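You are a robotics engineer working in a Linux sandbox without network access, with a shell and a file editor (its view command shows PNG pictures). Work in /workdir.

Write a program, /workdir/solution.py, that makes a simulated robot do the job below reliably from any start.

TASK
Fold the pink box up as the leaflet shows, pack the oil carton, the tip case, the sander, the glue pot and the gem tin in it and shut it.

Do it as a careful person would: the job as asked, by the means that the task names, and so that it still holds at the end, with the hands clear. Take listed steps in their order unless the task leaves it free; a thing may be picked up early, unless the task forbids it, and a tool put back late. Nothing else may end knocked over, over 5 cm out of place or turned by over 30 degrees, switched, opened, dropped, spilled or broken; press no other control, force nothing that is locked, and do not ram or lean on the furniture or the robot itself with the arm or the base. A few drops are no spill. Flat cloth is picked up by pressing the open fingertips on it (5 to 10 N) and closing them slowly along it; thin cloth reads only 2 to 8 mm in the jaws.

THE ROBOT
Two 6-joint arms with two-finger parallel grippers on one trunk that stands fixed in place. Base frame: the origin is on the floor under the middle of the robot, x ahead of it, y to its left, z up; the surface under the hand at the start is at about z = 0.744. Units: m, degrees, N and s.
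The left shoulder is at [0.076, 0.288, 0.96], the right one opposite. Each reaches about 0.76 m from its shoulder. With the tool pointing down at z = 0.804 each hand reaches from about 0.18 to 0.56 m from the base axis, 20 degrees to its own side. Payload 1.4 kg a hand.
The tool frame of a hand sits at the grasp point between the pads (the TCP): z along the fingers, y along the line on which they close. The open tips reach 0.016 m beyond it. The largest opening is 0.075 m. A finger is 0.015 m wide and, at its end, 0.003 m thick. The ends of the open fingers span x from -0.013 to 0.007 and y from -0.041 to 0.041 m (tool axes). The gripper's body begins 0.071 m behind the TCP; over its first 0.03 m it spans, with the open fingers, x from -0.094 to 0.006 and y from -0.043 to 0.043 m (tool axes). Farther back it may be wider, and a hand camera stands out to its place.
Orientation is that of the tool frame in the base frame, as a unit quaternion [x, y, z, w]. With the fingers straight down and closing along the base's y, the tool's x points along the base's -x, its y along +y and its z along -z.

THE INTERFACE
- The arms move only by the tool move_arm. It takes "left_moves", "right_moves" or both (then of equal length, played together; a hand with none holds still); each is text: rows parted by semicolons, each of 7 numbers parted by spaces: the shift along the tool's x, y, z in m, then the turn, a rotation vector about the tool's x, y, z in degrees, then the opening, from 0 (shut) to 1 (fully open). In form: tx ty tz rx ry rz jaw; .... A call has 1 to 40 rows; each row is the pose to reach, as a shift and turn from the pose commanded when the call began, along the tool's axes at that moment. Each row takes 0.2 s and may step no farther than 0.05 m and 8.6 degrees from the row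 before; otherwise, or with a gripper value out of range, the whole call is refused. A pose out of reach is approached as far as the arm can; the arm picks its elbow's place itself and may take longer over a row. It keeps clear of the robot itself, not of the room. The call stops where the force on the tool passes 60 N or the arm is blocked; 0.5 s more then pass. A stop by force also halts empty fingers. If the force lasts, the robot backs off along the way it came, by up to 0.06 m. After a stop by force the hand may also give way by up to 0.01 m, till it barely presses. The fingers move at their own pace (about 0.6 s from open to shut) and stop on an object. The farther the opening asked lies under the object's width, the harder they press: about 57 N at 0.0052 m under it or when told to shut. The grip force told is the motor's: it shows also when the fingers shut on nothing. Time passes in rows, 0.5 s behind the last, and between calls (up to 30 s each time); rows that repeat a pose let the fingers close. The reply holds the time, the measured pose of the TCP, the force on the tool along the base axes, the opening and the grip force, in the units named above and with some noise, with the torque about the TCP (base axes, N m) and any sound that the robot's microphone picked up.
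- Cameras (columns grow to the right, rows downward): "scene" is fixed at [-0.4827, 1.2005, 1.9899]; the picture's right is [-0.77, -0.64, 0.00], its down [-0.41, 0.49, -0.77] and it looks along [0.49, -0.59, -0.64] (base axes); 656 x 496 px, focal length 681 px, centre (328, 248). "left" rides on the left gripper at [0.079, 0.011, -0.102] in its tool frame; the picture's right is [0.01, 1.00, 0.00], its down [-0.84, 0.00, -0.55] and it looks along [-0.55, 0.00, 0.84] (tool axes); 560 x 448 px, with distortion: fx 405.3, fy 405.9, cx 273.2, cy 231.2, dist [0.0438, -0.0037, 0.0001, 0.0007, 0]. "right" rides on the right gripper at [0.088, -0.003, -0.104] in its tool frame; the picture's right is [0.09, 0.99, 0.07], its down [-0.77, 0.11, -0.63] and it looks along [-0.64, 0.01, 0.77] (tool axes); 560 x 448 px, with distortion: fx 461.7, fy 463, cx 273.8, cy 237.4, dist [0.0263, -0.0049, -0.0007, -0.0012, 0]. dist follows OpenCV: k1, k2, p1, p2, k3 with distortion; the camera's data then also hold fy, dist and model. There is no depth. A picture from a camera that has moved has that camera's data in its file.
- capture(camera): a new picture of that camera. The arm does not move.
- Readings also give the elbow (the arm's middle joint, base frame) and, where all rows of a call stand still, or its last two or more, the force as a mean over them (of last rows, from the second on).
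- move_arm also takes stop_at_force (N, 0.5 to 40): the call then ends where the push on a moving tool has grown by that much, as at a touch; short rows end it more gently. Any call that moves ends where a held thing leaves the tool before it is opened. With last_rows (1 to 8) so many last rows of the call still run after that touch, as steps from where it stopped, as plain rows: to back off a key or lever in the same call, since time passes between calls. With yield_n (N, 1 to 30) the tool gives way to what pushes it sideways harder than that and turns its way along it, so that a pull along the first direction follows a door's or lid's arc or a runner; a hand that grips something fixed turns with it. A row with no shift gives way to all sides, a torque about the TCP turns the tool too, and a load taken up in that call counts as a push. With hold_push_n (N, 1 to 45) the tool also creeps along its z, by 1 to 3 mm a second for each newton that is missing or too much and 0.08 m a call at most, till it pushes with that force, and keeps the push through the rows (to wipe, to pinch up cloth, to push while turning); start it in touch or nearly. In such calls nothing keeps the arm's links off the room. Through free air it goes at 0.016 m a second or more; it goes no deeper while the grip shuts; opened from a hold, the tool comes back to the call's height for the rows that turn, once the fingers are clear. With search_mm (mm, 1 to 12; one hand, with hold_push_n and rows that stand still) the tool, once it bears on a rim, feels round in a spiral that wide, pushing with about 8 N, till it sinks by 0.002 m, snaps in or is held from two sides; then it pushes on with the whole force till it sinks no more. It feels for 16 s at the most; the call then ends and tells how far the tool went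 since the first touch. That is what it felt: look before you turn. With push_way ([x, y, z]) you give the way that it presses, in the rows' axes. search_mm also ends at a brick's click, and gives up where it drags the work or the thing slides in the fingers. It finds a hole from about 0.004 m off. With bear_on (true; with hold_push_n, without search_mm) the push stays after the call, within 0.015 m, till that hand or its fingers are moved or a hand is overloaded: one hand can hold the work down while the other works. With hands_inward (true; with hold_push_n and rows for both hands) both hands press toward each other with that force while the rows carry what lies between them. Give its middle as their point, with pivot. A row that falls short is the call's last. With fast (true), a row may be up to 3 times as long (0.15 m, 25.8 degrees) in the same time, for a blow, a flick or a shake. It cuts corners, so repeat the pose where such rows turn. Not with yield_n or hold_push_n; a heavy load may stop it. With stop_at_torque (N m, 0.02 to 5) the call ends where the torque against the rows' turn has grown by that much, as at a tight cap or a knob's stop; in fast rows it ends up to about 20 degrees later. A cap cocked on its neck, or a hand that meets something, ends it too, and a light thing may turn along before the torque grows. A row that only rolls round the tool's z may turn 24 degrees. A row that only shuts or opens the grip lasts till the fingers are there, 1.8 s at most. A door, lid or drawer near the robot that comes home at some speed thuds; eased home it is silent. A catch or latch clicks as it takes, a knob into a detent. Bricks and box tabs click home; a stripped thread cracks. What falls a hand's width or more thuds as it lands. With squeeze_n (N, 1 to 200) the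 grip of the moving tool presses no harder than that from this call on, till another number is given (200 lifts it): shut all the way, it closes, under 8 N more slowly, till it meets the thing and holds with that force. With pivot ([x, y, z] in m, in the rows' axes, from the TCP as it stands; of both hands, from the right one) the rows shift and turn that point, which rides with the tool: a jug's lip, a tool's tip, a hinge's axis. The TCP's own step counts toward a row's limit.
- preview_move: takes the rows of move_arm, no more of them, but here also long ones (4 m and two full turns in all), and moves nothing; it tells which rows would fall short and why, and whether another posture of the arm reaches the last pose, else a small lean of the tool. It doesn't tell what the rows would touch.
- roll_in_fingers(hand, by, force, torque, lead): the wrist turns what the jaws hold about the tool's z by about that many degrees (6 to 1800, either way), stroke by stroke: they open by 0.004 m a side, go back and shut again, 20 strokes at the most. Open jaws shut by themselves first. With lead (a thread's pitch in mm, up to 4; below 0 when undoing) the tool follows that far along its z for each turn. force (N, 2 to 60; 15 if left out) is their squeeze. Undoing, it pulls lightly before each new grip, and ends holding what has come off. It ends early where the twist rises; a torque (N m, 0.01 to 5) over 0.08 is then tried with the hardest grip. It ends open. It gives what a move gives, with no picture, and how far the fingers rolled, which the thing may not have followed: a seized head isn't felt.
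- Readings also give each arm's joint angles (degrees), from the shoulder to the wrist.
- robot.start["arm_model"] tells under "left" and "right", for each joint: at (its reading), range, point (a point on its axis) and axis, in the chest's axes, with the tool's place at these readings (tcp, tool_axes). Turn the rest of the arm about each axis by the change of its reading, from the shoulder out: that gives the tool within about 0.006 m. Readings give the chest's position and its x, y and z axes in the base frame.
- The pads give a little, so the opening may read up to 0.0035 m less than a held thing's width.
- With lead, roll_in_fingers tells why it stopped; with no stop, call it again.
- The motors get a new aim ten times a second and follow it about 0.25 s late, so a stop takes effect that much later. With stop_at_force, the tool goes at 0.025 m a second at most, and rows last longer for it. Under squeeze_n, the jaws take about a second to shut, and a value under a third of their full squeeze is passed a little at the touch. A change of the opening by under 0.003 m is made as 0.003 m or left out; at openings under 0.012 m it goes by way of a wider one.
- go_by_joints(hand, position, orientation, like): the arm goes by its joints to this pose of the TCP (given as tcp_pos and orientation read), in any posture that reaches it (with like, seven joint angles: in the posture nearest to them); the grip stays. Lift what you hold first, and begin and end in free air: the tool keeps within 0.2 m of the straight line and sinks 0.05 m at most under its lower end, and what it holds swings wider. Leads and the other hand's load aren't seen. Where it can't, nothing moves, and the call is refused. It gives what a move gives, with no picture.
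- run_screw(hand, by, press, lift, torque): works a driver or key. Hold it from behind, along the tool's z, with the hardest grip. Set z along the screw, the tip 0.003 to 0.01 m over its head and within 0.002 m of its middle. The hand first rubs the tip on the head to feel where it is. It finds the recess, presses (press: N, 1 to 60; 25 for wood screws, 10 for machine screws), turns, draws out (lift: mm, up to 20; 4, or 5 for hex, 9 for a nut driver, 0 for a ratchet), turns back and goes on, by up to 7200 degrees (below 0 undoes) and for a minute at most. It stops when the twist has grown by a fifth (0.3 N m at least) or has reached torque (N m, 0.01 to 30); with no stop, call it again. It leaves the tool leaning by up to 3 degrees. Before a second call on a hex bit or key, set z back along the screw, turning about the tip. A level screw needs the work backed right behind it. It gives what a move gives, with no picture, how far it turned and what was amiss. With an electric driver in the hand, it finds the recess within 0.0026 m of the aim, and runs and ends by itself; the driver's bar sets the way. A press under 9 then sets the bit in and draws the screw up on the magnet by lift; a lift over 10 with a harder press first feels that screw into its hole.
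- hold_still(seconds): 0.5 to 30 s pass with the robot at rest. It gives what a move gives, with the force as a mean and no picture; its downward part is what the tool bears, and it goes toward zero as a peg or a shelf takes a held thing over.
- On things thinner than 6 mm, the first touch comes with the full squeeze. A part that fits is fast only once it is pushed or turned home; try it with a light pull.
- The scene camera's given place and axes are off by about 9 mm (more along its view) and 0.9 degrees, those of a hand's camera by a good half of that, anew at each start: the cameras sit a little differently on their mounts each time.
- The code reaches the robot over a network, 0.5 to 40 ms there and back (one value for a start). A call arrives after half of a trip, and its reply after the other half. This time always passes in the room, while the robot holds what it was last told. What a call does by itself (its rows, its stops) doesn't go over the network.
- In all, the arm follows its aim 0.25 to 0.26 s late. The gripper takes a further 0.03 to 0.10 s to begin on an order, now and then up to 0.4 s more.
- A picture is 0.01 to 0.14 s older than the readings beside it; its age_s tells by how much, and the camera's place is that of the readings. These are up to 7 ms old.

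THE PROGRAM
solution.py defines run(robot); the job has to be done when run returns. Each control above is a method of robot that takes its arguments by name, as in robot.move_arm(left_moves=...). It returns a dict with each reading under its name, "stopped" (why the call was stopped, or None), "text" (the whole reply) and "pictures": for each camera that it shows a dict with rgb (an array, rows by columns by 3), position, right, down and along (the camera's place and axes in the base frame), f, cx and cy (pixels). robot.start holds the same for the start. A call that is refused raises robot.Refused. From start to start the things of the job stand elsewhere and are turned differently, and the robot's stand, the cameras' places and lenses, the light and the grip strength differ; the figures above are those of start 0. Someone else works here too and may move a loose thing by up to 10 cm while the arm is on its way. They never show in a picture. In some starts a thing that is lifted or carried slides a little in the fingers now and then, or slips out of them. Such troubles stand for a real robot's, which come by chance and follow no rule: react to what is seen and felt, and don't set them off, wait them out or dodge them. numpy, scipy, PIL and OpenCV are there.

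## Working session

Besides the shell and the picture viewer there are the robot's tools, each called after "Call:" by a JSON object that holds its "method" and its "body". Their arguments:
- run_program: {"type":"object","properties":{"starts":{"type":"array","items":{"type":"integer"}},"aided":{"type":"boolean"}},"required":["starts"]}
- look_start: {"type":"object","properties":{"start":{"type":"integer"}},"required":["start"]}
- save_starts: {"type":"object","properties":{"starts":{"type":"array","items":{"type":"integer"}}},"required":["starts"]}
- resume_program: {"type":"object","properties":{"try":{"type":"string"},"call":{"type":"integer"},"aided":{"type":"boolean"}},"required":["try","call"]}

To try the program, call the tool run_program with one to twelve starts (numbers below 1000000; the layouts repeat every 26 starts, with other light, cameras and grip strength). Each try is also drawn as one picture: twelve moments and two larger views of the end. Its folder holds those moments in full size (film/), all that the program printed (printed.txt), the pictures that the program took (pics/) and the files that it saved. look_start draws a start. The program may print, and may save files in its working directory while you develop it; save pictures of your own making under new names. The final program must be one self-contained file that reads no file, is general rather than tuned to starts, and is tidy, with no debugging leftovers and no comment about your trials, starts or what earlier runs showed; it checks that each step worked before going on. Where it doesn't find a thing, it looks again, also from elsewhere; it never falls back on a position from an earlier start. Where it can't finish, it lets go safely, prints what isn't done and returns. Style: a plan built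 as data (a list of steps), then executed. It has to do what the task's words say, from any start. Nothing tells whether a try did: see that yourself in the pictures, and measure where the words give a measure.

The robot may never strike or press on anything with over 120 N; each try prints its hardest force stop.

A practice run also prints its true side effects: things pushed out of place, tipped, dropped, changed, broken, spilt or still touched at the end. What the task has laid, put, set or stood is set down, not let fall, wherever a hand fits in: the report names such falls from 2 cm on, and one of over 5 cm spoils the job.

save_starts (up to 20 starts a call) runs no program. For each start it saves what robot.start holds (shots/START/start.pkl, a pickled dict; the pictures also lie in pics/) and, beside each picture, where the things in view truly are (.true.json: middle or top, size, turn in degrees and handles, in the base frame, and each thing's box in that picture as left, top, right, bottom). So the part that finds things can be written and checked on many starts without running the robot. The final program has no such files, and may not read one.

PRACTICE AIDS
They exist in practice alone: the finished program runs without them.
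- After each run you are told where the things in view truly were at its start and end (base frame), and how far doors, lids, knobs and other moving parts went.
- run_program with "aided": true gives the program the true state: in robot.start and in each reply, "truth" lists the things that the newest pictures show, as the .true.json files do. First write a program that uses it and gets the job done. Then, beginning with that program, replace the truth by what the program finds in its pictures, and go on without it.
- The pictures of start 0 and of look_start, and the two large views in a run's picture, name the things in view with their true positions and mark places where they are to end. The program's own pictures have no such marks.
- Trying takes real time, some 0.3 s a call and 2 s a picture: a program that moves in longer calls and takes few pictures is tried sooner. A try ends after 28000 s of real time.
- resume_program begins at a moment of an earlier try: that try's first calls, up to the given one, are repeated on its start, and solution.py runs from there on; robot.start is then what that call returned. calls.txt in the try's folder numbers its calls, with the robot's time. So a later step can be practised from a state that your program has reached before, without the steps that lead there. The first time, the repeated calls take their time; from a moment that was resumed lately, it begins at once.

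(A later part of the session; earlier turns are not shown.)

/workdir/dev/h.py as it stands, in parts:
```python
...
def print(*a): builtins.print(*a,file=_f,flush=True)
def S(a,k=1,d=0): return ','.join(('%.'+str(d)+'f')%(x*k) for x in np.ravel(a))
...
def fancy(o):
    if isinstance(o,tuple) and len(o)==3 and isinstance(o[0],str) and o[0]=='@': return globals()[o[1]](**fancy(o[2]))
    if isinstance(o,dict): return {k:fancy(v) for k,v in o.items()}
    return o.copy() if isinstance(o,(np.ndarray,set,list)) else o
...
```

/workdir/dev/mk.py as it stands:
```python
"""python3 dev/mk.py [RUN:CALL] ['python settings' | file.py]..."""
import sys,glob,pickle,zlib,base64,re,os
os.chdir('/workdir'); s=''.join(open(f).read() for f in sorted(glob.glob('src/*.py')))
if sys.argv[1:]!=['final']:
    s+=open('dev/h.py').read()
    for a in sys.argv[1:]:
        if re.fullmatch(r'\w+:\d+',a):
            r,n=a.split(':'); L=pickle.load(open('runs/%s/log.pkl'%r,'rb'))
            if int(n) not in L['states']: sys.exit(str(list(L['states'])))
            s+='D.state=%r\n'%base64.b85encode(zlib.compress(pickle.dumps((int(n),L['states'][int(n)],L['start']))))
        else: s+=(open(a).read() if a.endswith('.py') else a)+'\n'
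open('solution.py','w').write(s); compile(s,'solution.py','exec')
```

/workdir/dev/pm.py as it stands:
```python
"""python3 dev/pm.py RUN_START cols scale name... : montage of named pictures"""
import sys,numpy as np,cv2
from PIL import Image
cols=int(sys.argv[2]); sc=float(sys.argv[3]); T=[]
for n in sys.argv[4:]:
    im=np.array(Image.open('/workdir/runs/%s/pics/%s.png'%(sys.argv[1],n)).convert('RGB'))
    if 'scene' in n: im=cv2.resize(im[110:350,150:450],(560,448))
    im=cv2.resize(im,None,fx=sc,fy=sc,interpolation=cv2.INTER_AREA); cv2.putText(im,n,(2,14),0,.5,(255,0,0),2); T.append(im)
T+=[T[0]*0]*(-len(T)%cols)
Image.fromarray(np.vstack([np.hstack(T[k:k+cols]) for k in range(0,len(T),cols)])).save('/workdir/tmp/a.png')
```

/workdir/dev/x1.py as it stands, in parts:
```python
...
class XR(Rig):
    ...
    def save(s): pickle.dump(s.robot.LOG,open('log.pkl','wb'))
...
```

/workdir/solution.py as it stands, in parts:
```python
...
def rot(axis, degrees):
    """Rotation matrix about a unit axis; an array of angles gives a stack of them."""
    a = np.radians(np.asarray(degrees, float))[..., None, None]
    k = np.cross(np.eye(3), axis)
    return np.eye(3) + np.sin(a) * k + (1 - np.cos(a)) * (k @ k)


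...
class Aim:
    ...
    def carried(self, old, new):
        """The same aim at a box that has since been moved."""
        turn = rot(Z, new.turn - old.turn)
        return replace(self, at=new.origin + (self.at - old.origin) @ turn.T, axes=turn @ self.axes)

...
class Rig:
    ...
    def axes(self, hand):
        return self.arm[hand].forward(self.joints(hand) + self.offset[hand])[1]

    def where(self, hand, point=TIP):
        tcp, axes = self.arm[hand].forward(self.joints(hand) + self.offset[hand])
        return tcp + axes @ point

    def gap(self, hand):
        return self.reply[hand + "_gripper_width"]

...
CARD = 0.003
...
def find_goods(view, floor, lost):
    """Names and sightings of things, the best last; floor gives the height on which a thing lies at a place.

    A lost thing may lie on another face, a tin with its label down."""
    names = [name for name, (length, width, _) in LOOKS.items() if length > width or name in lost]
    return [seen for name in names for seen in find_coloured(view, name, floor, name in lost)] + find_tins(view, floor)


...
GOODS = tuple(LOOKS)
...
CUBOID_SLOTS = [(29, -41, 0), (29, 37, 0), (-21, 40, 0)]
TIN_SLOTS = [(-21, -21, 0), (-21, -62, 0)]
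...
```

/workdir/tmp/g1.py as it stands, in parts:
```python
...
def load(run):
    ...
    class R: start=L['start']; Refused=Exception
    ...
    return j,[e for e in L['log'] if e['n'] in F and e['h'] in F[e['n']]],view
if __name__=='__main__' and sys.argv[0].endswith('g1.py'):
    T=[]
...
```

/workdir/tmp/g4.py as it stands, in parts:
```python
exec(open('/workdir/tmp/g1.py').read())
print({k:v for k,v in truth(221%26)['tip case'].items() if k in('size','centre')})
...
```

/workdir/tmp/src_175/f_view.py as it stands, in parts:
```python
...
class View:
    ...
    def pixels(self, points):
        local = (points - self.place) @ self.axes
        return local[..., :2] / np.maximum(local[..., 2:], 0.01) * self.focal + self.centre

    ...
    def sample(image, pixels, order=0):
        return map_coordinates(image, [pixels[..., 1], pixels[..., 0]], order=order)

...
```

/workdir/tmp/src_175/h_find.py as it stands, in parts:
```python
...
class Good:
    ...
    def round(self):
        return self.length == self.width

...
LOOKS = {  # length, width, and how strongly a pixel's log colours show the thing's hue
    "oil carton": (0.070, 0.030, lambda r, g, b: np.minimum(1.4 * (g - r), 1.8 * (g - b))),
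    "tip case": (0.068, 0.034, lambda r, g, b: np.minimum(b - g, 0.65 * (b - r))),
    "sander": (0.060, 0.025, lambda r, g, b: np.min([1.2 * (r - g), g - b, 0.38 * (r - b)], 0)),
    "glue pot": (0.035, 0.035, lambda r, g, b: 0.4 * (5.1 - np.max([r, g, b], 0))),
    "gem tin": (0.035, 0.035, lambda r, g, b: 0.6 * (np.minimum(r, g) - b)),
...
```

```bash
cd /workdir; python3 dev/pm.py 175_start234 3 0.9 690_scene 691_right 705_right 704_left 714_left 715_right
```

```text
(no output)
```

View /workdir/tmp/a.png

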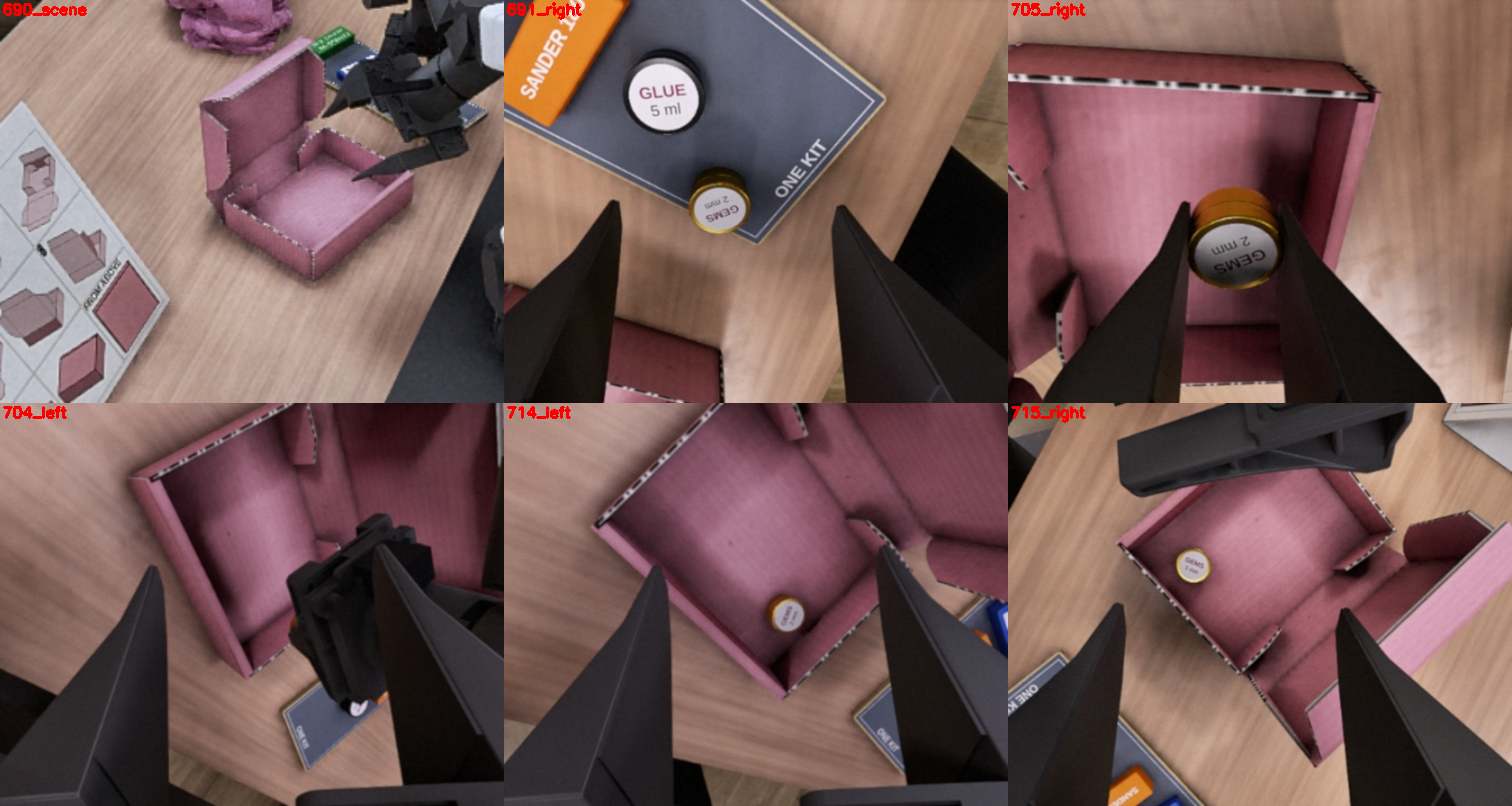

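```bash
cd /workdir && grep -v "capture$\|preview_move$\|move_arm$" runs/175_start234/calls.txt | tail -8 | cut -c1-160; python3 dev/pm.py 175_start234 4 0.7 728_right 759_right 790_right 843_right 851_right 862_right 871_left 872_right; cp tmp/a.png tmp/c.png; ls runs/175_start241/pics/*.png | xargs -n1 basename | sort -n | awk -F_ '{ if ($2=="right.png" && p=="scene.png" || $2=="left.png" && p=="scene.png" && $1==n+1) printf "%s ",$0; p=$2; n=$1}'; echo;  grep -v "capture$\|preview_move$\|move_arm$\|go_by_joints$" runs/175_start241/calls.txt | tail -12 | cut -c1-160
```

```text
490 690.0 s hold_still
570 802.7 s hold_still
626 904.1 s hold_still
671 941.3 s go_by_joints
672 942.1 s go_by_joints
868 1213.9 s hold_still
882 1269.7 s hold_still
883 1300.2 s hold_still
718_right.png 750_right.png 785_right.png 820_right.png 856_right.png 918_right.png 976_right.png 1072_right.png 1124_left.png 1184_right.png 1251_left.png 1354_left.png 1414_left.png 1577_left.png 1649_right.png 1936_right.png 
94 91.1 s hold_still
160 173.1 s hold_still
200 222.8 s hold_still
237 274.7 s hold_still
273 328.6 s hold_still
309 383.3 s hold_still
472 603.6 s hold_still
490 635.6 s hold_still
528 699.1 s hold_still
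611 812.8 s hold_still
669 907.7 s hold_still
```

View /workdir/tmp/c.png

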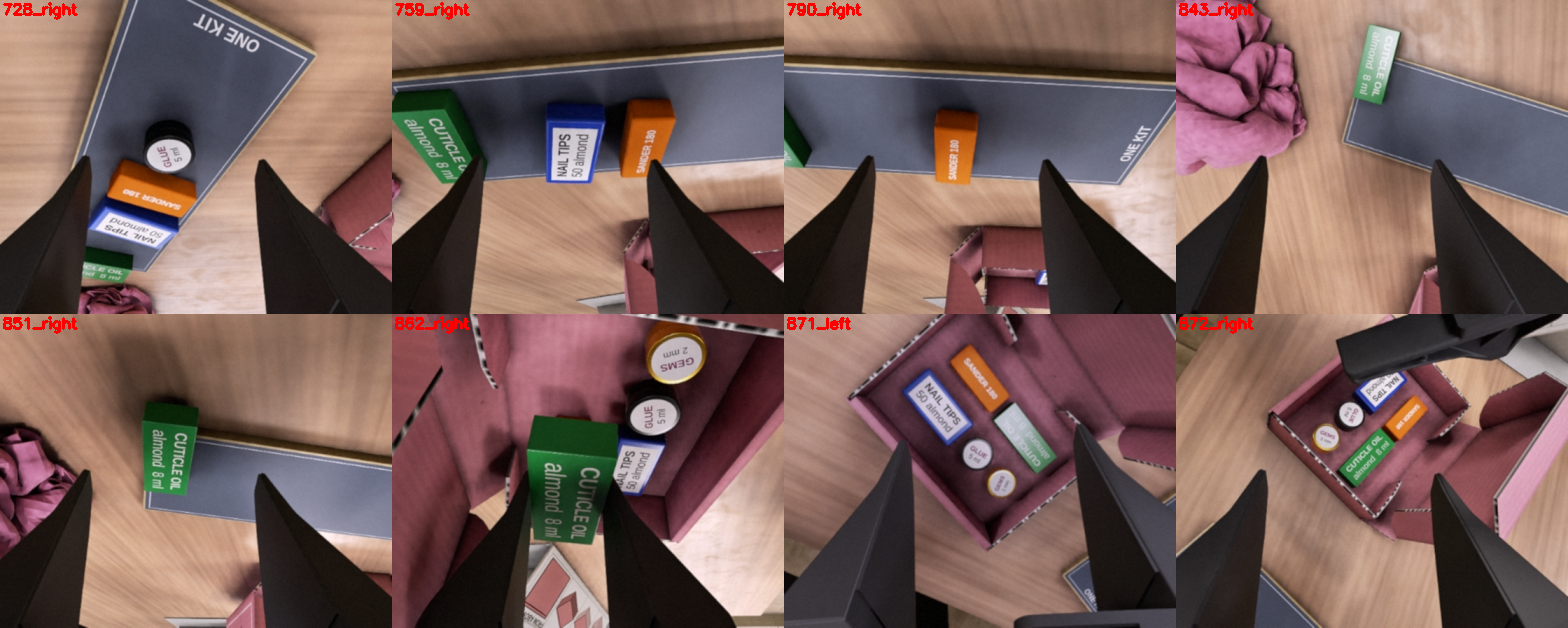

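```bash
cd /workdir && sed -n '806,862p' runs/175_start234/calls.txt | awk '{printf "%s:%.1f:%s ", $1,$2-p,substr($4,1,4); p=$2}'; echo; python3 dev/pm.py 175_start234 3 0.95 811_right 810_left 861_left 862_right 871_left 872_right; cp tmp/a.png tmp/c.png;  ls runs/175_start241/pics/*.png | xargs -n1 basename | sort -n | awk -F_ '$1>850 && $1<1130 && $2!="scene.png"' | tr '\n' ' '
```

```text
806:1102.6:move 807:1.8:move 808:1.9:move 809:0.2:prev 810:0.1:prev 811:2.9:move 812:0.1:capt 813:0.1:capt 814:0.0:capt 815:0.9:prev 816:0.0:prev 817:2.2:move 818:0.0:capt 819:0.1:capt 820:0.1:capt 821:0.1:capt 822:1.5:move 823:1.2:move 824:1.1:move 825:3.2:move 826:1.7:move 827:1.8:move 828:0.7:move 829:2.4:prev 830:3.5:move 831:0.1:capt 832:0.0:capt 833:0.1:capt 834:0.9:move 835:1.9:move 836:2.0:move 837:2.6:move 838:0.7:prev 839:0.1:prev 840:5.9:move 841:0.1:capt 842:0.0:capt 843:0.1:capt 844:1.8:prev 845:0.1:prev 846:1.2:prev 847:0.1:prev 848:1.2:prev 849:0.1:prev 850:1.0:prev 851:0.1:prev 852:4.5:move 853:3.0:move 854:4.0:move 855:3.0:move 856:0.1:prev 857:0.1:prev 858:3.7:move 859:0.1:capt 860:0.0:capt 861:0.1:capt 862:1.3:prev 
853_left.png 854_right.png 856_right.png 869_left.png 870_right.png 879_left.png 880_right.png 903_left.png 904_right.png 915_left.png 916_right.png 918_right.png 925_left.png 926_right.png 931_left.png 932_right.png 937_left.png 938_right.png 961_left.png 962_right.png 973_left.png 974_right.png 976_right.png 988_left.png 989_right.png 994_left.png 995_right.png 1000_left.png 1001_right.png 1057_left.png 1058_right.png 1069_left.png 1070_right.png 1072_right.png 1079_left.png 1080_right.png 1085_left.png 1086_right.png 1109_left.png 1110_right.png 1121_left.png 1122_right.png 1124_left.png 
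```

View /workdir/tmp/c.png

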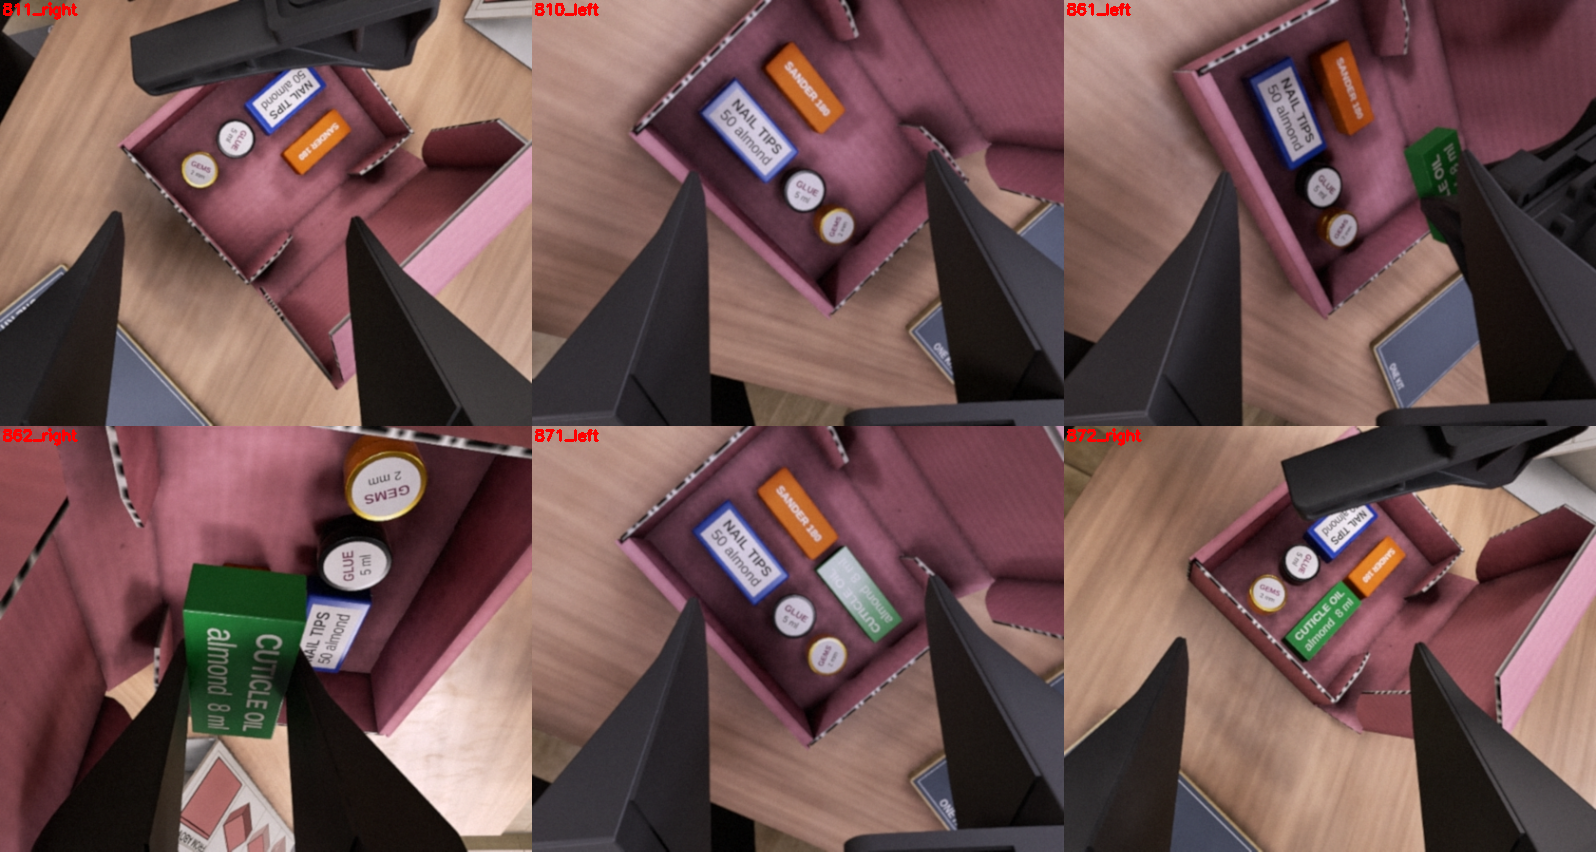

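```bash
cd /workdir && python3 dev/pm.py 175_start241 3 0.95 856_right 870_right 869_left 879_left 880_right 918_right; cp tmp/a.png tmp/c.png; python3 - <<'E'
import glob,re,collections
C=collections.Counter(); odd=[]
for d in sorted(glob.glob('/workdir/runs/15[248]_*')+glob.glob('/workdir/runs/17[25]_*')):
    try: L=[l.split() for l in open(d+'/calls.txt')]
    except: continue
    L=[l for l in L if l and l[0].isdigit()]
    k=''.join(l[3][0] for l in L); t=[float(l[1]) for l in L]
    for m in re.finditer(r'ccccm{6,}[pg]*m*ccc(m{3,})p',k):
        e=m.end(1)-1; dt=round(t[e-1]-t[e-2],1); C[dt]+=1
        if dt>1.35: odd.append((d[14:],e,dt))
print(sorted(C.items())); print(odd)
E
```

```text
[(1.1, 52), (1.2, 39), (1.3, 8), (1.4, 10), (1.6, 2), (1.7, 1), (2.0, 1)]
[('172_start225', 918, 1.4), ('172_start225', 1101, 1.4), ('172_start225', 1130, 1.4), ('172_start225', 1160, 1.4), ('172_start226', 756, 1.4), ('172_start226', 846, 1.4), ('172_start226', 918, 1.4), ('172_start246', 775, 1.4), ('175_start234', 836, 2.0), ('175_start235', 931, 1.4), ('175_start236', 907, 1.4), ('175_start238', 849, 1.6), ('175_start242', 955, 1.7), ('175_start242', 1062, 1.6)]
```

View /workdir/tmp/c.png

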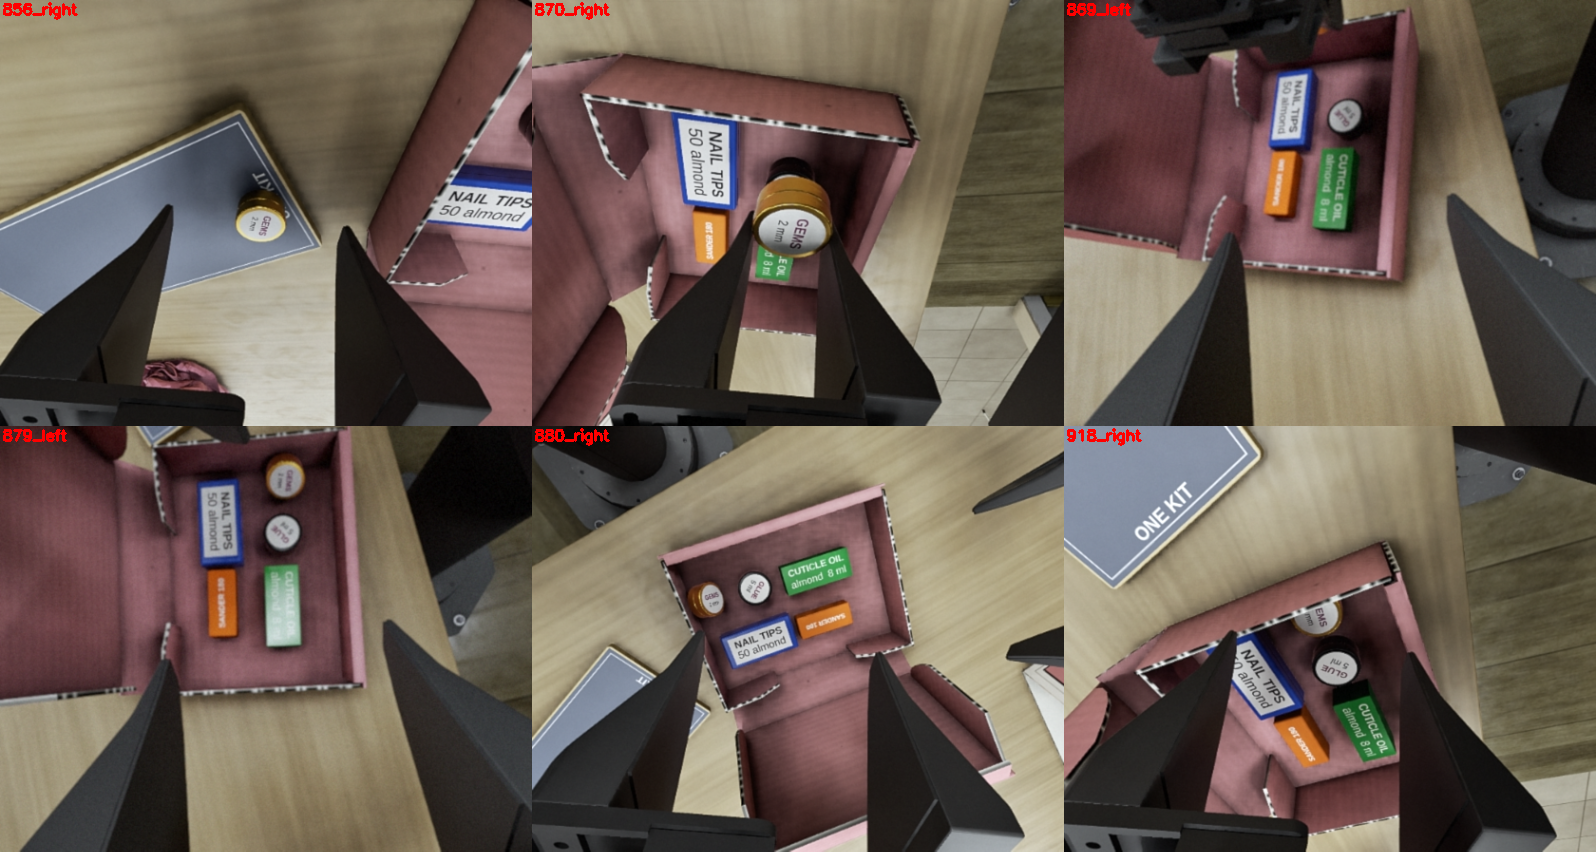

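```bash
cd /workdir && sed -n '1,75p' src/g_eyes.py | cut -c1-170; grep -n "def getstate" -A7 dev/h.py | cut -c1-260; grep -n "def sight" -B2 -A8 dev/h.py | cut -c1-220;  grep -n "Eyes,'take'" -A5 dev/h.py | cut -c1-300; grep -n "def on_level" -A8 src/f_view.py
```

```text
def screws(axes, points):
    """Motions that turn about these axes, as shift of the origin and turn."""
    return np.c_[np.cross(points, axes), axes]


class Eyes:
    """Takes pictures and fits the box to them. Each fit also improves what is known of the cameras.

    A camera's errors: six joint offsets (rad), shift (m) and turn (rad) on its mount, shift of
    the arm's foot, and the width (pixels) by which pink bleeds over an edge."""

    CAMERAS = (*HANDS, "scene")
    ENOUGH, SURE = 0.45, 0.6  # shares of the edges that a usable and a good fit explain
    HAND_ERRORS = np.r_[0.015, 0.02, 0.02, 0.035, 0.035, 0.035, [0.004] * 3, [0.006] * 3, [0.004] * 3, 0.5]
    SCENE_ERRORS = np.r_[[0.001] * 6, [0.008] * 3, [0.01] * 3, [0.001] * 3, 0.5]
    JITTER = np.r_[0.0015, 0.002, 0.002, 0.004, 0.004, 0.004, [0.0003] * 3, [0.0005] * 6, 0.3]  # anew in each picture

    def __init__(self, rig):
        self.rig, self.mount = rig, {}
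        for camera in self.CAMERAS:
            picture = rig.robot.start["pictures"][camera]
            place, axes = rig.reading(camera) if camera in HANDS else (np.zeros(3), np.eye(3))
            lens = unrotvec(rotvec(np.array([picture["right"], picture["down"], picture["along"]]).T))
            self.mount[camera] = (picture["position"] - place) @ axes, axes.T @ lens
        self.known = np.r_[np.zeros(48), TABLE]  # the cameras' errors, then the table's height
        self.weights = np.diag(np.r_[self.HAND_ERRORS, self.HAND_ERRORS, self.SCENE_ERRORS, 0.008] ** -2)
        self.level = {}  # for each camera, the pinkness that parts card from table

    def errors(self, camera):
        return slice(16 * self.CAMERAS.index(camera), 16 * self.CAMERAS.index(camera) + 16)

    def seat(self, view, errors):
        """Give a view the pose that these errors mean; return the motion that each of them makes."""
        place, axes, joints = np.zeros(3), np.eye(3), np.zeros((6, 6))
        if view.camera in HANDS:
            arm, q = self.rig.arm[view.camera], view.q + np.degrees(errors[:6])
            (place, axes), joints = arm.forward(q), screws(*arm.hinges(q))
            place = place - arm.shift
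        shift, turn = self.mount[view.camera]
        view.place, view.axes = place + errors[12:15] + axes @ (shift + errors[6:9]), axes @ unrotvec(errors[9:12]) @ turn
        return np.vstack([joints, np.c_[axes.T, np.zeros((3, 3))], screws(axes.T, view.place), np.eye(3, 6)])

    def take(self, camera):
        rig = self.rig
        picture = rig.robot.capture(camera=camera)["pictures"][camera]
        view = View(camera, picture, rig.joints(camera) if camera in HANDS else None)
        self.seat(view, self.known[self.errors(camera)])
        for h in HANDS:
            view.hide(rig.arm[h].balls(rig.joints(h) + rig.offset[h], rig.gap(h) / OPENING))
        self.tint(view)
        return view

    def tint(self, view):
        """Mark a view's pixels from 1 for card to -1 for anything else."""
        level = self.level.get(view.camera)
        if level is None:
            x, y = grid(np.arange(0.3, 0.8, 0.01), np.arange(-0.4, 0.5, 0.01))
            pixels = view.pixels(np.c_[x, y, np.full(len(x), self.known[-1])])
            values = view.sample(view.pink, pixels)[view.sample(view.free, pixels) > 0]
            level = np.percentile(values, 20) + 0.05 if len(values) else 0.06
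        view.card = np.clip((view.pink - level) / 0.06, -1, 1).astype(np.float32)

    def see_fingertips(self, hand, views):
        """Correct a camera's seat by where its pictures show the tips of the open fingers."""
        view, mount = copy(views[0]), slice(self.errors(hand).start + 6, self.errors(hand).start + 12)
        brightest = np.exp(np.max([v.logs.mean(2) for v in views], 0))

        def expected(errors, z=0.016):
            view.place, view.axes = self.mount[hand][0] + errors[:3], unrotvec(errors[3:]) @ self.mount[hand][1]
            return view.pixels(np.array([[0.0055, side * 0.0397, z] for side in (1, -1)]))

        seen, span = [], np.arange(-40, 40, 0.5)
        for at, root in zip(expected(self.known[mount]), expected(self.known[mount], 0)):
19:def getstate(j): return {n:{k:plain(v) for k,v in vars(o).items() if k not in ('rig','eyes','planner','robot','reply','arm','random')} for n,o in dict(j=j,rig=j.rig,eyes=j.eyes,planner=j.planner).items()}
20-def setstate(j,s):
21-    for n,o in dict(j=j,rig=j.rig,eyes=j.eyes,planner=j.planner).items(): vars(o).update(fancy(s[n]))
22-    for h in HANDS: j.rig.arm[h].shift=j.eyes.known[j.eyes.errors(h)][12:15]
23-class Spy:
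24-    keys=['t','chest position','chest axes']+[h+'_'+k for h in HANDS for k in 'tcp_pos,orientation,contact_force,ft_torque,gripper_width,grip_force,joint angles,elbow'.split(',')]
25-    def __init__(s,robot): s.r=robot; s.start=dict(robot.start); s.Refused=robot.Refused; s.last=robot.start; s.T={}; s.n=0; s.when={}; s.moved=0; s.see(robot.start)
26-    def see(s,r):
84-        if np.linalg.norm(e)>0.012: print('  off',h,S(e,1000))
85-_sight=sight
86:def sight(j,views):
87-    seen=_sight(j,views); sp=j.rig.robot; o=[]
88-    for k,g in seen.items():
89-        t=sp.T.get(k); b=sp.T.get('pink box')
90-        o.append(k[:3]+(' %s,%.0f'%(S((g.origin-t['centre'])[:2],1000),0 if g.round else wrap(g.turn-t['yaw'],180)) if t and sp.fresh(k) else ' ('+S(g.origin[:2],1000)+')'))
91-        if floor_at(j,g.origin)==j.planner.table+CARD: o.append('IN '+S(((g.origin-j.box.origin)@rot(Z,j.box.turn))[:2],1000))
92-    print('  sight v%d'%len(D.log),*o); return seen
93-@wrapm(Job,'expect')
94-def _(f,j,hand,*a):
30:    def on_level(self, pixels, height):
31-        """Where the rays of these pixels come to a height."""
32-        rays = ((pixels - self.centre) / self.focal) @ self.axes[:, :2].T + self.axes[:, 2]
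33-        return self.place + rays * (height - self.place[2]) / np.minimum(rays[..., 2:], -0.01)
34-
35-    @staticmethod
36-    def sample(image, pixels, order=0):
37-        return map_coordinates(image, [pixels[..., 1], pixels[..., 0]], order=order)
38-
```

```bash
cd /workdir && python3 dev/mk.py '' && cat > tmp/g5.py <<'E'
exec(open('/workdir/tmp/g1.py').read())
def go(run):
    j,E,view=load(run); out=[]
    for i,e in enumerate(E):
        h=e['h']
        if h=='scene' or e['step'] not in GOODS: continue
        st=fancy(e['state']['rig'])
        if st['squeeze']!=7 or not .011<e['read'][h+'_gripper_width']<.045: continue
        J=fancy(e['state']['j']); nx=next(x for x in E[i:] if x['n']>e['n']+3); lat=[x for x in E[i:] if x['n']>nx['n']+3][:1]
        if not lat: continue
        J2=fancy(lat[0]['state']['j']); new=[k for k in J2['packed'] if k not in J['packed']]
        if not new: continue
        k=new[0]; e2=dict(e,state=dict(nx['state'])); v=view(e2); aim=st['aim'][h].carried(J['box'],j.box)
        out.append(dict(run=run,k=k,h=h,v=v,aim=aim,where=j.rig.where(h,aim.point),axes=j.rig.axes(h),box=j.box,got=J2['packed'][k],before=J['packed'],gap=e['read'][h+'_gripper_width']))
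    return out
if __name__=='__main__' and sys.argv[0].endswith('g5.py'):
    import multiprocessing as mp
    runs=[d.split('/')[-2] for d in sorted(glob.glob('/workdir/runs/17[024]_*/log.pkl')+glob.glob('/workdir/runs/16[5-9]_*/log.pkl'))]
    def safe(r):
        try: return go(r)
        except Exception as x: print(r,repr(x)[:80]); return []
    A=sum(mp.Pool(2).map(safe,runs,1),[]); pickle.dump(A,open('/tmp/held.pkl','wb')); print(len(A))
    T=[cv2.resize(a['v'].rgb//2+a['v'].rgb//2*a['v'].free[...,None].astype(np.uint8),(196,157),interpolation=cv2.INTER_AREA) for a in A[:48]]
    T+=[T[0]*0]*(-len(T)%8); Image.fromarray(np.vstack([np.hstack(T[k:k+8]) for k in range(0,len(T),8)])).save('/workdir/tmp/a.png')
E
time python3 tmp/g5.py; cp tmp/final_175.py solution.py; cat > tmp/g6.py <<'E'
exec(open('/workdir/tmp/g1.py').read())
A=pickle.load(open('/tmp/held.pkl','rb'))
for a in A:
    b=a['box']; R=rot(Z,b.turn); miss=a['aim'].at-a['where']; foot=b.origin[2]+CARD/2+.08-miss[2]
    f=dict(find_goods(a['v'],lambda p:foot,())).get(a['k']); got=a['got'].origin
    sl=np.array(TIN_SLOTS if a['got'].round else CUBOID_SLOTS)/1000; s=sl[np.linalg.norm(sl-got,axis=1).argmin()]
    print(a['run'][-3:],a['k'][:3],a['h'][0],'x',S((a['aim'].axes[:,0]@R)[1],1),'off slot',S((got-s)[:2],1000),'| off seen',f and S((got-(f.origin+miss-b.origin)@R)[:2],1000),f and S([f.length,f.width],1000),'miss',S(miss@R,1000))
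E
python3 tmp/g6.py
```

```text
72
211 oil r x -1 off slot 2,-8 | off seen None None miss -0,1,0
211 tip l x 1 off slot -3,3 | off seen None None miss 1,-0,-0
211 san r x -1 off slot 1,-1 | off seen None None miss 0,1,0
211 glu r x -1 off slot 0,-9 | off seen None None miss -2,2,1
211 gem r x -1 off slot 0,-8 | off seen None None miss -0,0,-1
220 oil r x -1 off slot -3,-4 | off seen None None miss -1,-0,2
220 tip r x -1 off slot -2,0 | off seen None None miss 1,1,-0
220 san r x -1 off slot -2,-3 | off seen None None miss -1,0,1
220 glu r x -1 off slot 0,-5 | off seen None None miss -0,2,2
220 gem r x -1 off slot -0,-7 | off seen None None miss -0,-1,0
231 oil r x -1 off slot 1,-8 | off seen None None miss -2,1,2
231 tip l x -1 off slot -5,-3 | off seen None None miss 0,0,1
231 san r x -1 off slot 6,-9 | off seen None None miss -1,2,4
231 glu r x -1 off slot 1,-6 | off seen None None miss 0,2,2
231 gem r x -1 off slot -1,-12 | off seen None None miss 2,-0,1
221 oil r x -1 off slot -2,-4 | off seen None None miss 1,-0,2
221 gem r x -1 off slot -2,-9 | off seen None None miss -1,2,1
221 glu r x -1 off slot -1,-10 | off seen None None miss -1,2,2
221 san r x -1 off slot -1,-2 | off seen None None miss -1,-2,0
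222 oil r x -1 off slot 2,-6 | off seen None None miss -1,1,3
222 tip r x -1 off slot -0,-6 | off seen None None miss -0,2,3
222 glu r x -1 off slot 1,-3 | off seen None None miss -2,1,1
222 gem r x -1 off slot 1,-9 | off seen None None miss -1,-1,2
223 gem r x -1 off slot 0,-7 | off seen None None miss -2,-0,2
223 glu r x -1 off slot -1,-8 | off seen None None miss -2,-1,1
223 tip r x -1 off slot 1,-6 | off seen None None miss 0,2,4
223 san r x -1 off slot -1,-3 | off seen None None miss 0,1,2
223 oil r x -1 off slot 3,-4 | off seen None None miss -1,2,4
224 oil r x -1 off slot 2,-9 | off seen None None miss -1,-1,1
224 tip r x -1 off slot 5,-6 | off seen None None miss -2,1,3
224 san r x -1 off slot 4,-4 | off seen None None miss -2,1,0
224 glu r x -1 off slot 4,-8 | off seen None None miss 0,1,1
224 gem r x -1 off slot 3,-3 | off seen 3,-9 35,35 miss -1,0,1
225 oil r x -1 off slot -1,-4 | off seen None None miss -0,3,3
225 tip r x -1 off slot 0,2 | off seen None None miss -1,2,0
225 san r x -1 off slot -0,-2 | off seen None None miss -1,-0,-1
225 glu r x -1 off slot 2,-6 | off seen None None miss -2,2,2
225 gem r x -1 off slot 1,-8 | off seen None None miss -2,0,1
226 glu r x -1 off slot -1,-4 | off seen None None miss -1,2,2
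226 gem r x -1 off slot -1,-5 | off seen None None miss -3,1,2
226 san r x -1 off slot 2,-3 | off seen None None miss -2,1,4
226 tip r x -1 off slot -2,-0 | off seen None None miss 2,1,2
226 oil r x -1 off slot 3,-2 | off seen None None miss -1,2,4
227 oil r x -1 off slot 3,2 | off seen None None miss -2,-2,-0
227 tip r x -1 off slot -5,2 | off seen None None miss 1,1,3
227 san l x 1 off slot -3,17 | off seen None None miss 3,0,0
227 glu r x -1 off slot -4,-3 | off seen None None miss 0,1,0
227 gem l x 1 off slot -5,12 | off seen None None miss -0,2,1
228 oil r x -1 off slot -3,-1 | off seen None None miss 2,3,6
228 tip r x -1 off slot 2,2 | off seen None None miss -2,1,3
228 san r x -1 off slot 4,-4 | off seen None None miss -0,-0,1
228 glu r x -1 off slot 1,-0 | off seen None None miss 0,2,3
228 gem r x -1 off slot 3,-6 | off seen None None miss -1,2,2
229 oil r x -1 off slot -2,-3 | off seen None None miss -1,3,-1
229 tip r x -1 off slot -1,-2 | off seen None None miss -0,-1,-0
229 san r x -1 off slot -2,-5 | off seen None None miss 1,-1,2
229 glu r x -1 off slot -1,-6 | off seen None None miss -1,-2,1
229 gem r x -1 off slot 1,-10 | off seen None None miss -4,-2,1
233 oil r x -1 off slot 4,-0 | off seen None None miss -4,3,6
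233 tip r x -1 off slot 0,-2 | off seen None None miss -0,3,4
233 san r x -1 off slot 0,-2 | off seen None None miss -1,-1,-0
233 glu r x -1 off slot 3,-6 | off seen None None miss -0,2,2
233 gem r x -1 off slot 1,-7 | off seen None None miss -1,3,2
246 oil r x -1 off slot -5,-6 | off seen None None miss 2,1,6
246 tip r x -1 off slot -3,-4 | off seen None None miss 3,4,4
246 san r x -1 off slot -3,-7 | off seen None None miss 1,-0,1
246 glu r x -1 off slot -4,-6 | off seen None None miss 2,-1,3
246 gem r x -1 off slot -3,-9 | off seen None None miss -2,1,1
221 glu r x -1 off slot 2,-1 | off seen None None miss 0,1,3
221 tip r x -1 off slot -1,3 | off seen None None miss -2,-1,1
221 san r x -1 off slot 1,2 | off seen None None miss 0,-0,1
221 gem r x -1 off slot 1,-6 | off seen None None miss -1,-0,2
real	0m5.043s
user	0m4.310s
sys	0m1.817s
```

View /workdir/tmp/a.png

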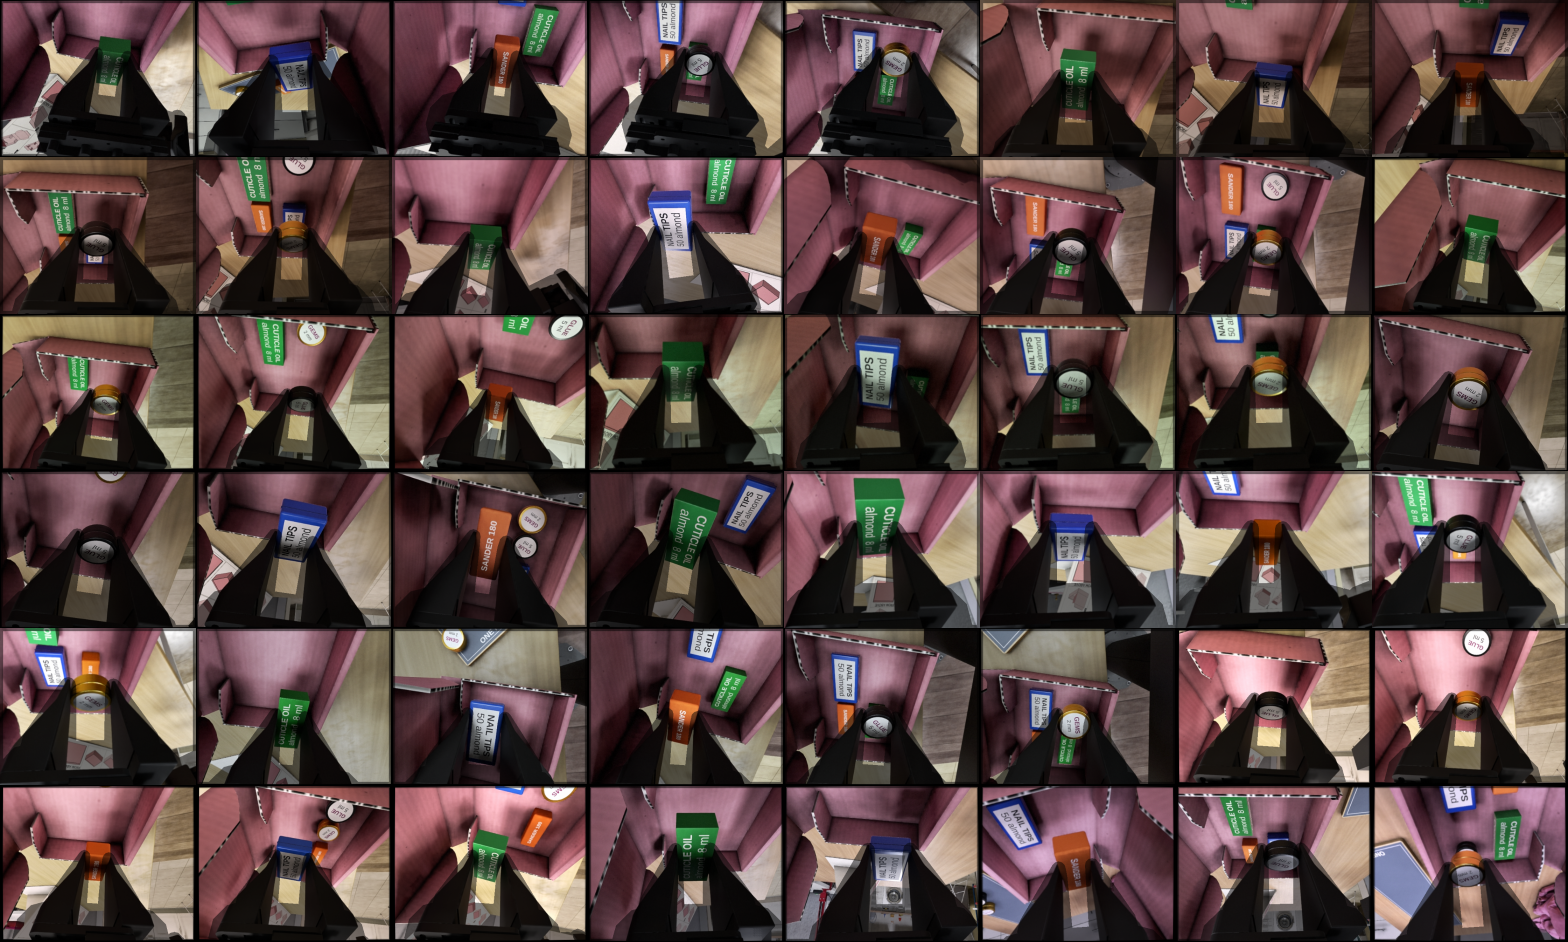

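```bash
cd /workdir && cat > tmp/g6.py <<'E'
exec(open('/workdir/tmp/g1.py').read())
A=pickle.load(open('/tmp/held.pkl','rb')); O=[]
for a in A:
    b=a['box']; R=rot(Z,b.turn); miss=a['aim'].at-a['where']; foot=b.origin[2]+CARD/2+.08-miss[2]; v=a['v']; got=a['got'].origin
    sl=np.array(TIN_SLOTS if a['got'].round else CUBOID_SLOTS)/1000; s=sl[np.linalg.norm(sl-got,axis=1).argmin()]
    sg=np.sign((a['aim'].axes[:,0]@R)[1]); L=LOOKS[a['k']][0]
    d=np.arange(-.025,.03,.001); P=s+np.c_[0*d,sg*(L/2+d),0*d+.08]+np.array([-.004,0,.004])[:,None,None]*X
    sh=LOOKS[a['k']][2](*v.logs.transpose(2,0,1)); pr=v.sample(sh,v.pixels(b.origin+P@R.T-miss),1).mean(0)
    st=pr[:-2]-pr[2:]; k=st.argmax(); O.append((sg*(got-s)[1],d[k+1],a['got'].round))
    print(a['run'][-3:],a['k'][:3],a['h'][0],'%.0f/%.0f %.1f;'%(1000*sg*(got-s)[1],1000*d[k+1],st[k]),end=' ')
O=np.array(O)*1000; print()
for r in (0,1000): o=O[O[:,2]==r]; print(o[:,0].mean(),o[:,0].std(),np.median(o[:,0]-o[:,1]),(o[:,0]-o[:,1]).std(),np.corrcoef(o[:,0],o[:,1])[0,1])
E
python3 tmp/g6.py; ls runs/175_start241/pics/*.png | xargs -n1 basename | sort -n | awk -F_ '$1>715 && $1<850 && $2=="right.png"' | sed 's/.png//' | tr '\n' ' ' > /tmp/l; cat /tmp/l; python3 dev/pm.py 175_start241 4 0.66 $(cat /tmp/l)
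```

```text
211 oil r 8/-3 1.2; 211 tip l 3/-5 0.6; 211 san r 1/23 0.6; 211 glu r 9/5 0.3; 211 gem r 8/5 0.4; 220 oil r 4/-4 1.3; 220 tip r -0/-8 0.5; 220 san r 3/2 0.5; 220 glu r 5/-18 0.4; 220 gem r 7/10 0.6; 231 oil r 8/-6 1.4; 231 tip l 3/-2 0.6; 231 san r 9/2 0.6; 231 glu r 6/-2 0.5; 231 gem r 12/4 0.4; 221 oil r 4/-4 1.4; 221 gem r 9/-1 0.6; 221 glu r 10/-4 0.5; 221 san r 2/-3 0.5; 222 oil r 6/0 1.7; 222 tip r 6/-9 0.5; 222 glu r 3/-2 0.3; 222 gem r 9/4 0.3; 223 gem r 7/0 0.4; 223 glu r 8/-1 0.4; 223 tip r 6/-4 0.7; 223 san r 3/3 0.5; 223 oil r 4/-1 1.6; 224 oil r 9/-1 1.4; 224 tip r 6/-6 0.6; 224 san r 4/-12 0.7; 224 glu r 8/-4 0.7; 224 gem r 3/16 0.7; 225 oil r 4/-1 1.5; 225 tip r -2/-4 0.5; 225 san r 2/-1 0.7; 225 glu r 6/1 0.4; 225 gem r 8/2 0.5; 226 glu r 4/-8 0.6; 226 gem r 5/-5 0.6; 226 san r 3/-9 0.7; 226 tip r 0/-10 0.6; 226 oil r 2/-5 1.4; 227 oil r -2/-4 1.4; 227 tip r -2/-10 0.4; 227 san l 17/6 0.6; 227 glu r 3/-8 0.6; 227 gem l 12/1 0.3; 228 oil r 1/-2 1.3; 228 tip r -2/-3 0.5; 228 san r 4/-3 0.4; 228 glu r 0/-4 0.3; 228 gem r 6/-2 0.4; 229 oil r 3/-6 1.4; 229 tip r 2/-4 0.6; 229 san r 5/-2 0.6; 229 glu r 6/-8 0.4; 229 gem r 10/3 0.4; 233 oil r 0/-7 1.2; 233 tip r 2/-4 0.5; 233 san r 2/-4 0.4; 233 glu r 6/0 0.4; 233 gem r 7/-3 0.4; 246 oil r 6/-3 1.3; 246 tip r 4/-5 0.7; 246 san r 7/-5 0.5; 246 glu r 6/-3 0.4; 246 gem r 9/0 0.3; 221 glu r 1/-13 0.5; 221 tip r -3/-15 0.4; 221 san r -2/-13 0.4; 221 gem r 6/-9 0.6; 
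3.324147956038457 3.7223975791234603 7.661899925684477 5.823466601363473 0.32723964748807555
6.72844992535189 2.8324870851588773 8.710370159196867 6.081735674210754 0.3546528844424584
716_right 718_right 732_right 742_right 748_right 750_right 764_right 774_right 783_right 785_right 799_right 810_right 818_right 820_right 834_right 844_right 
```

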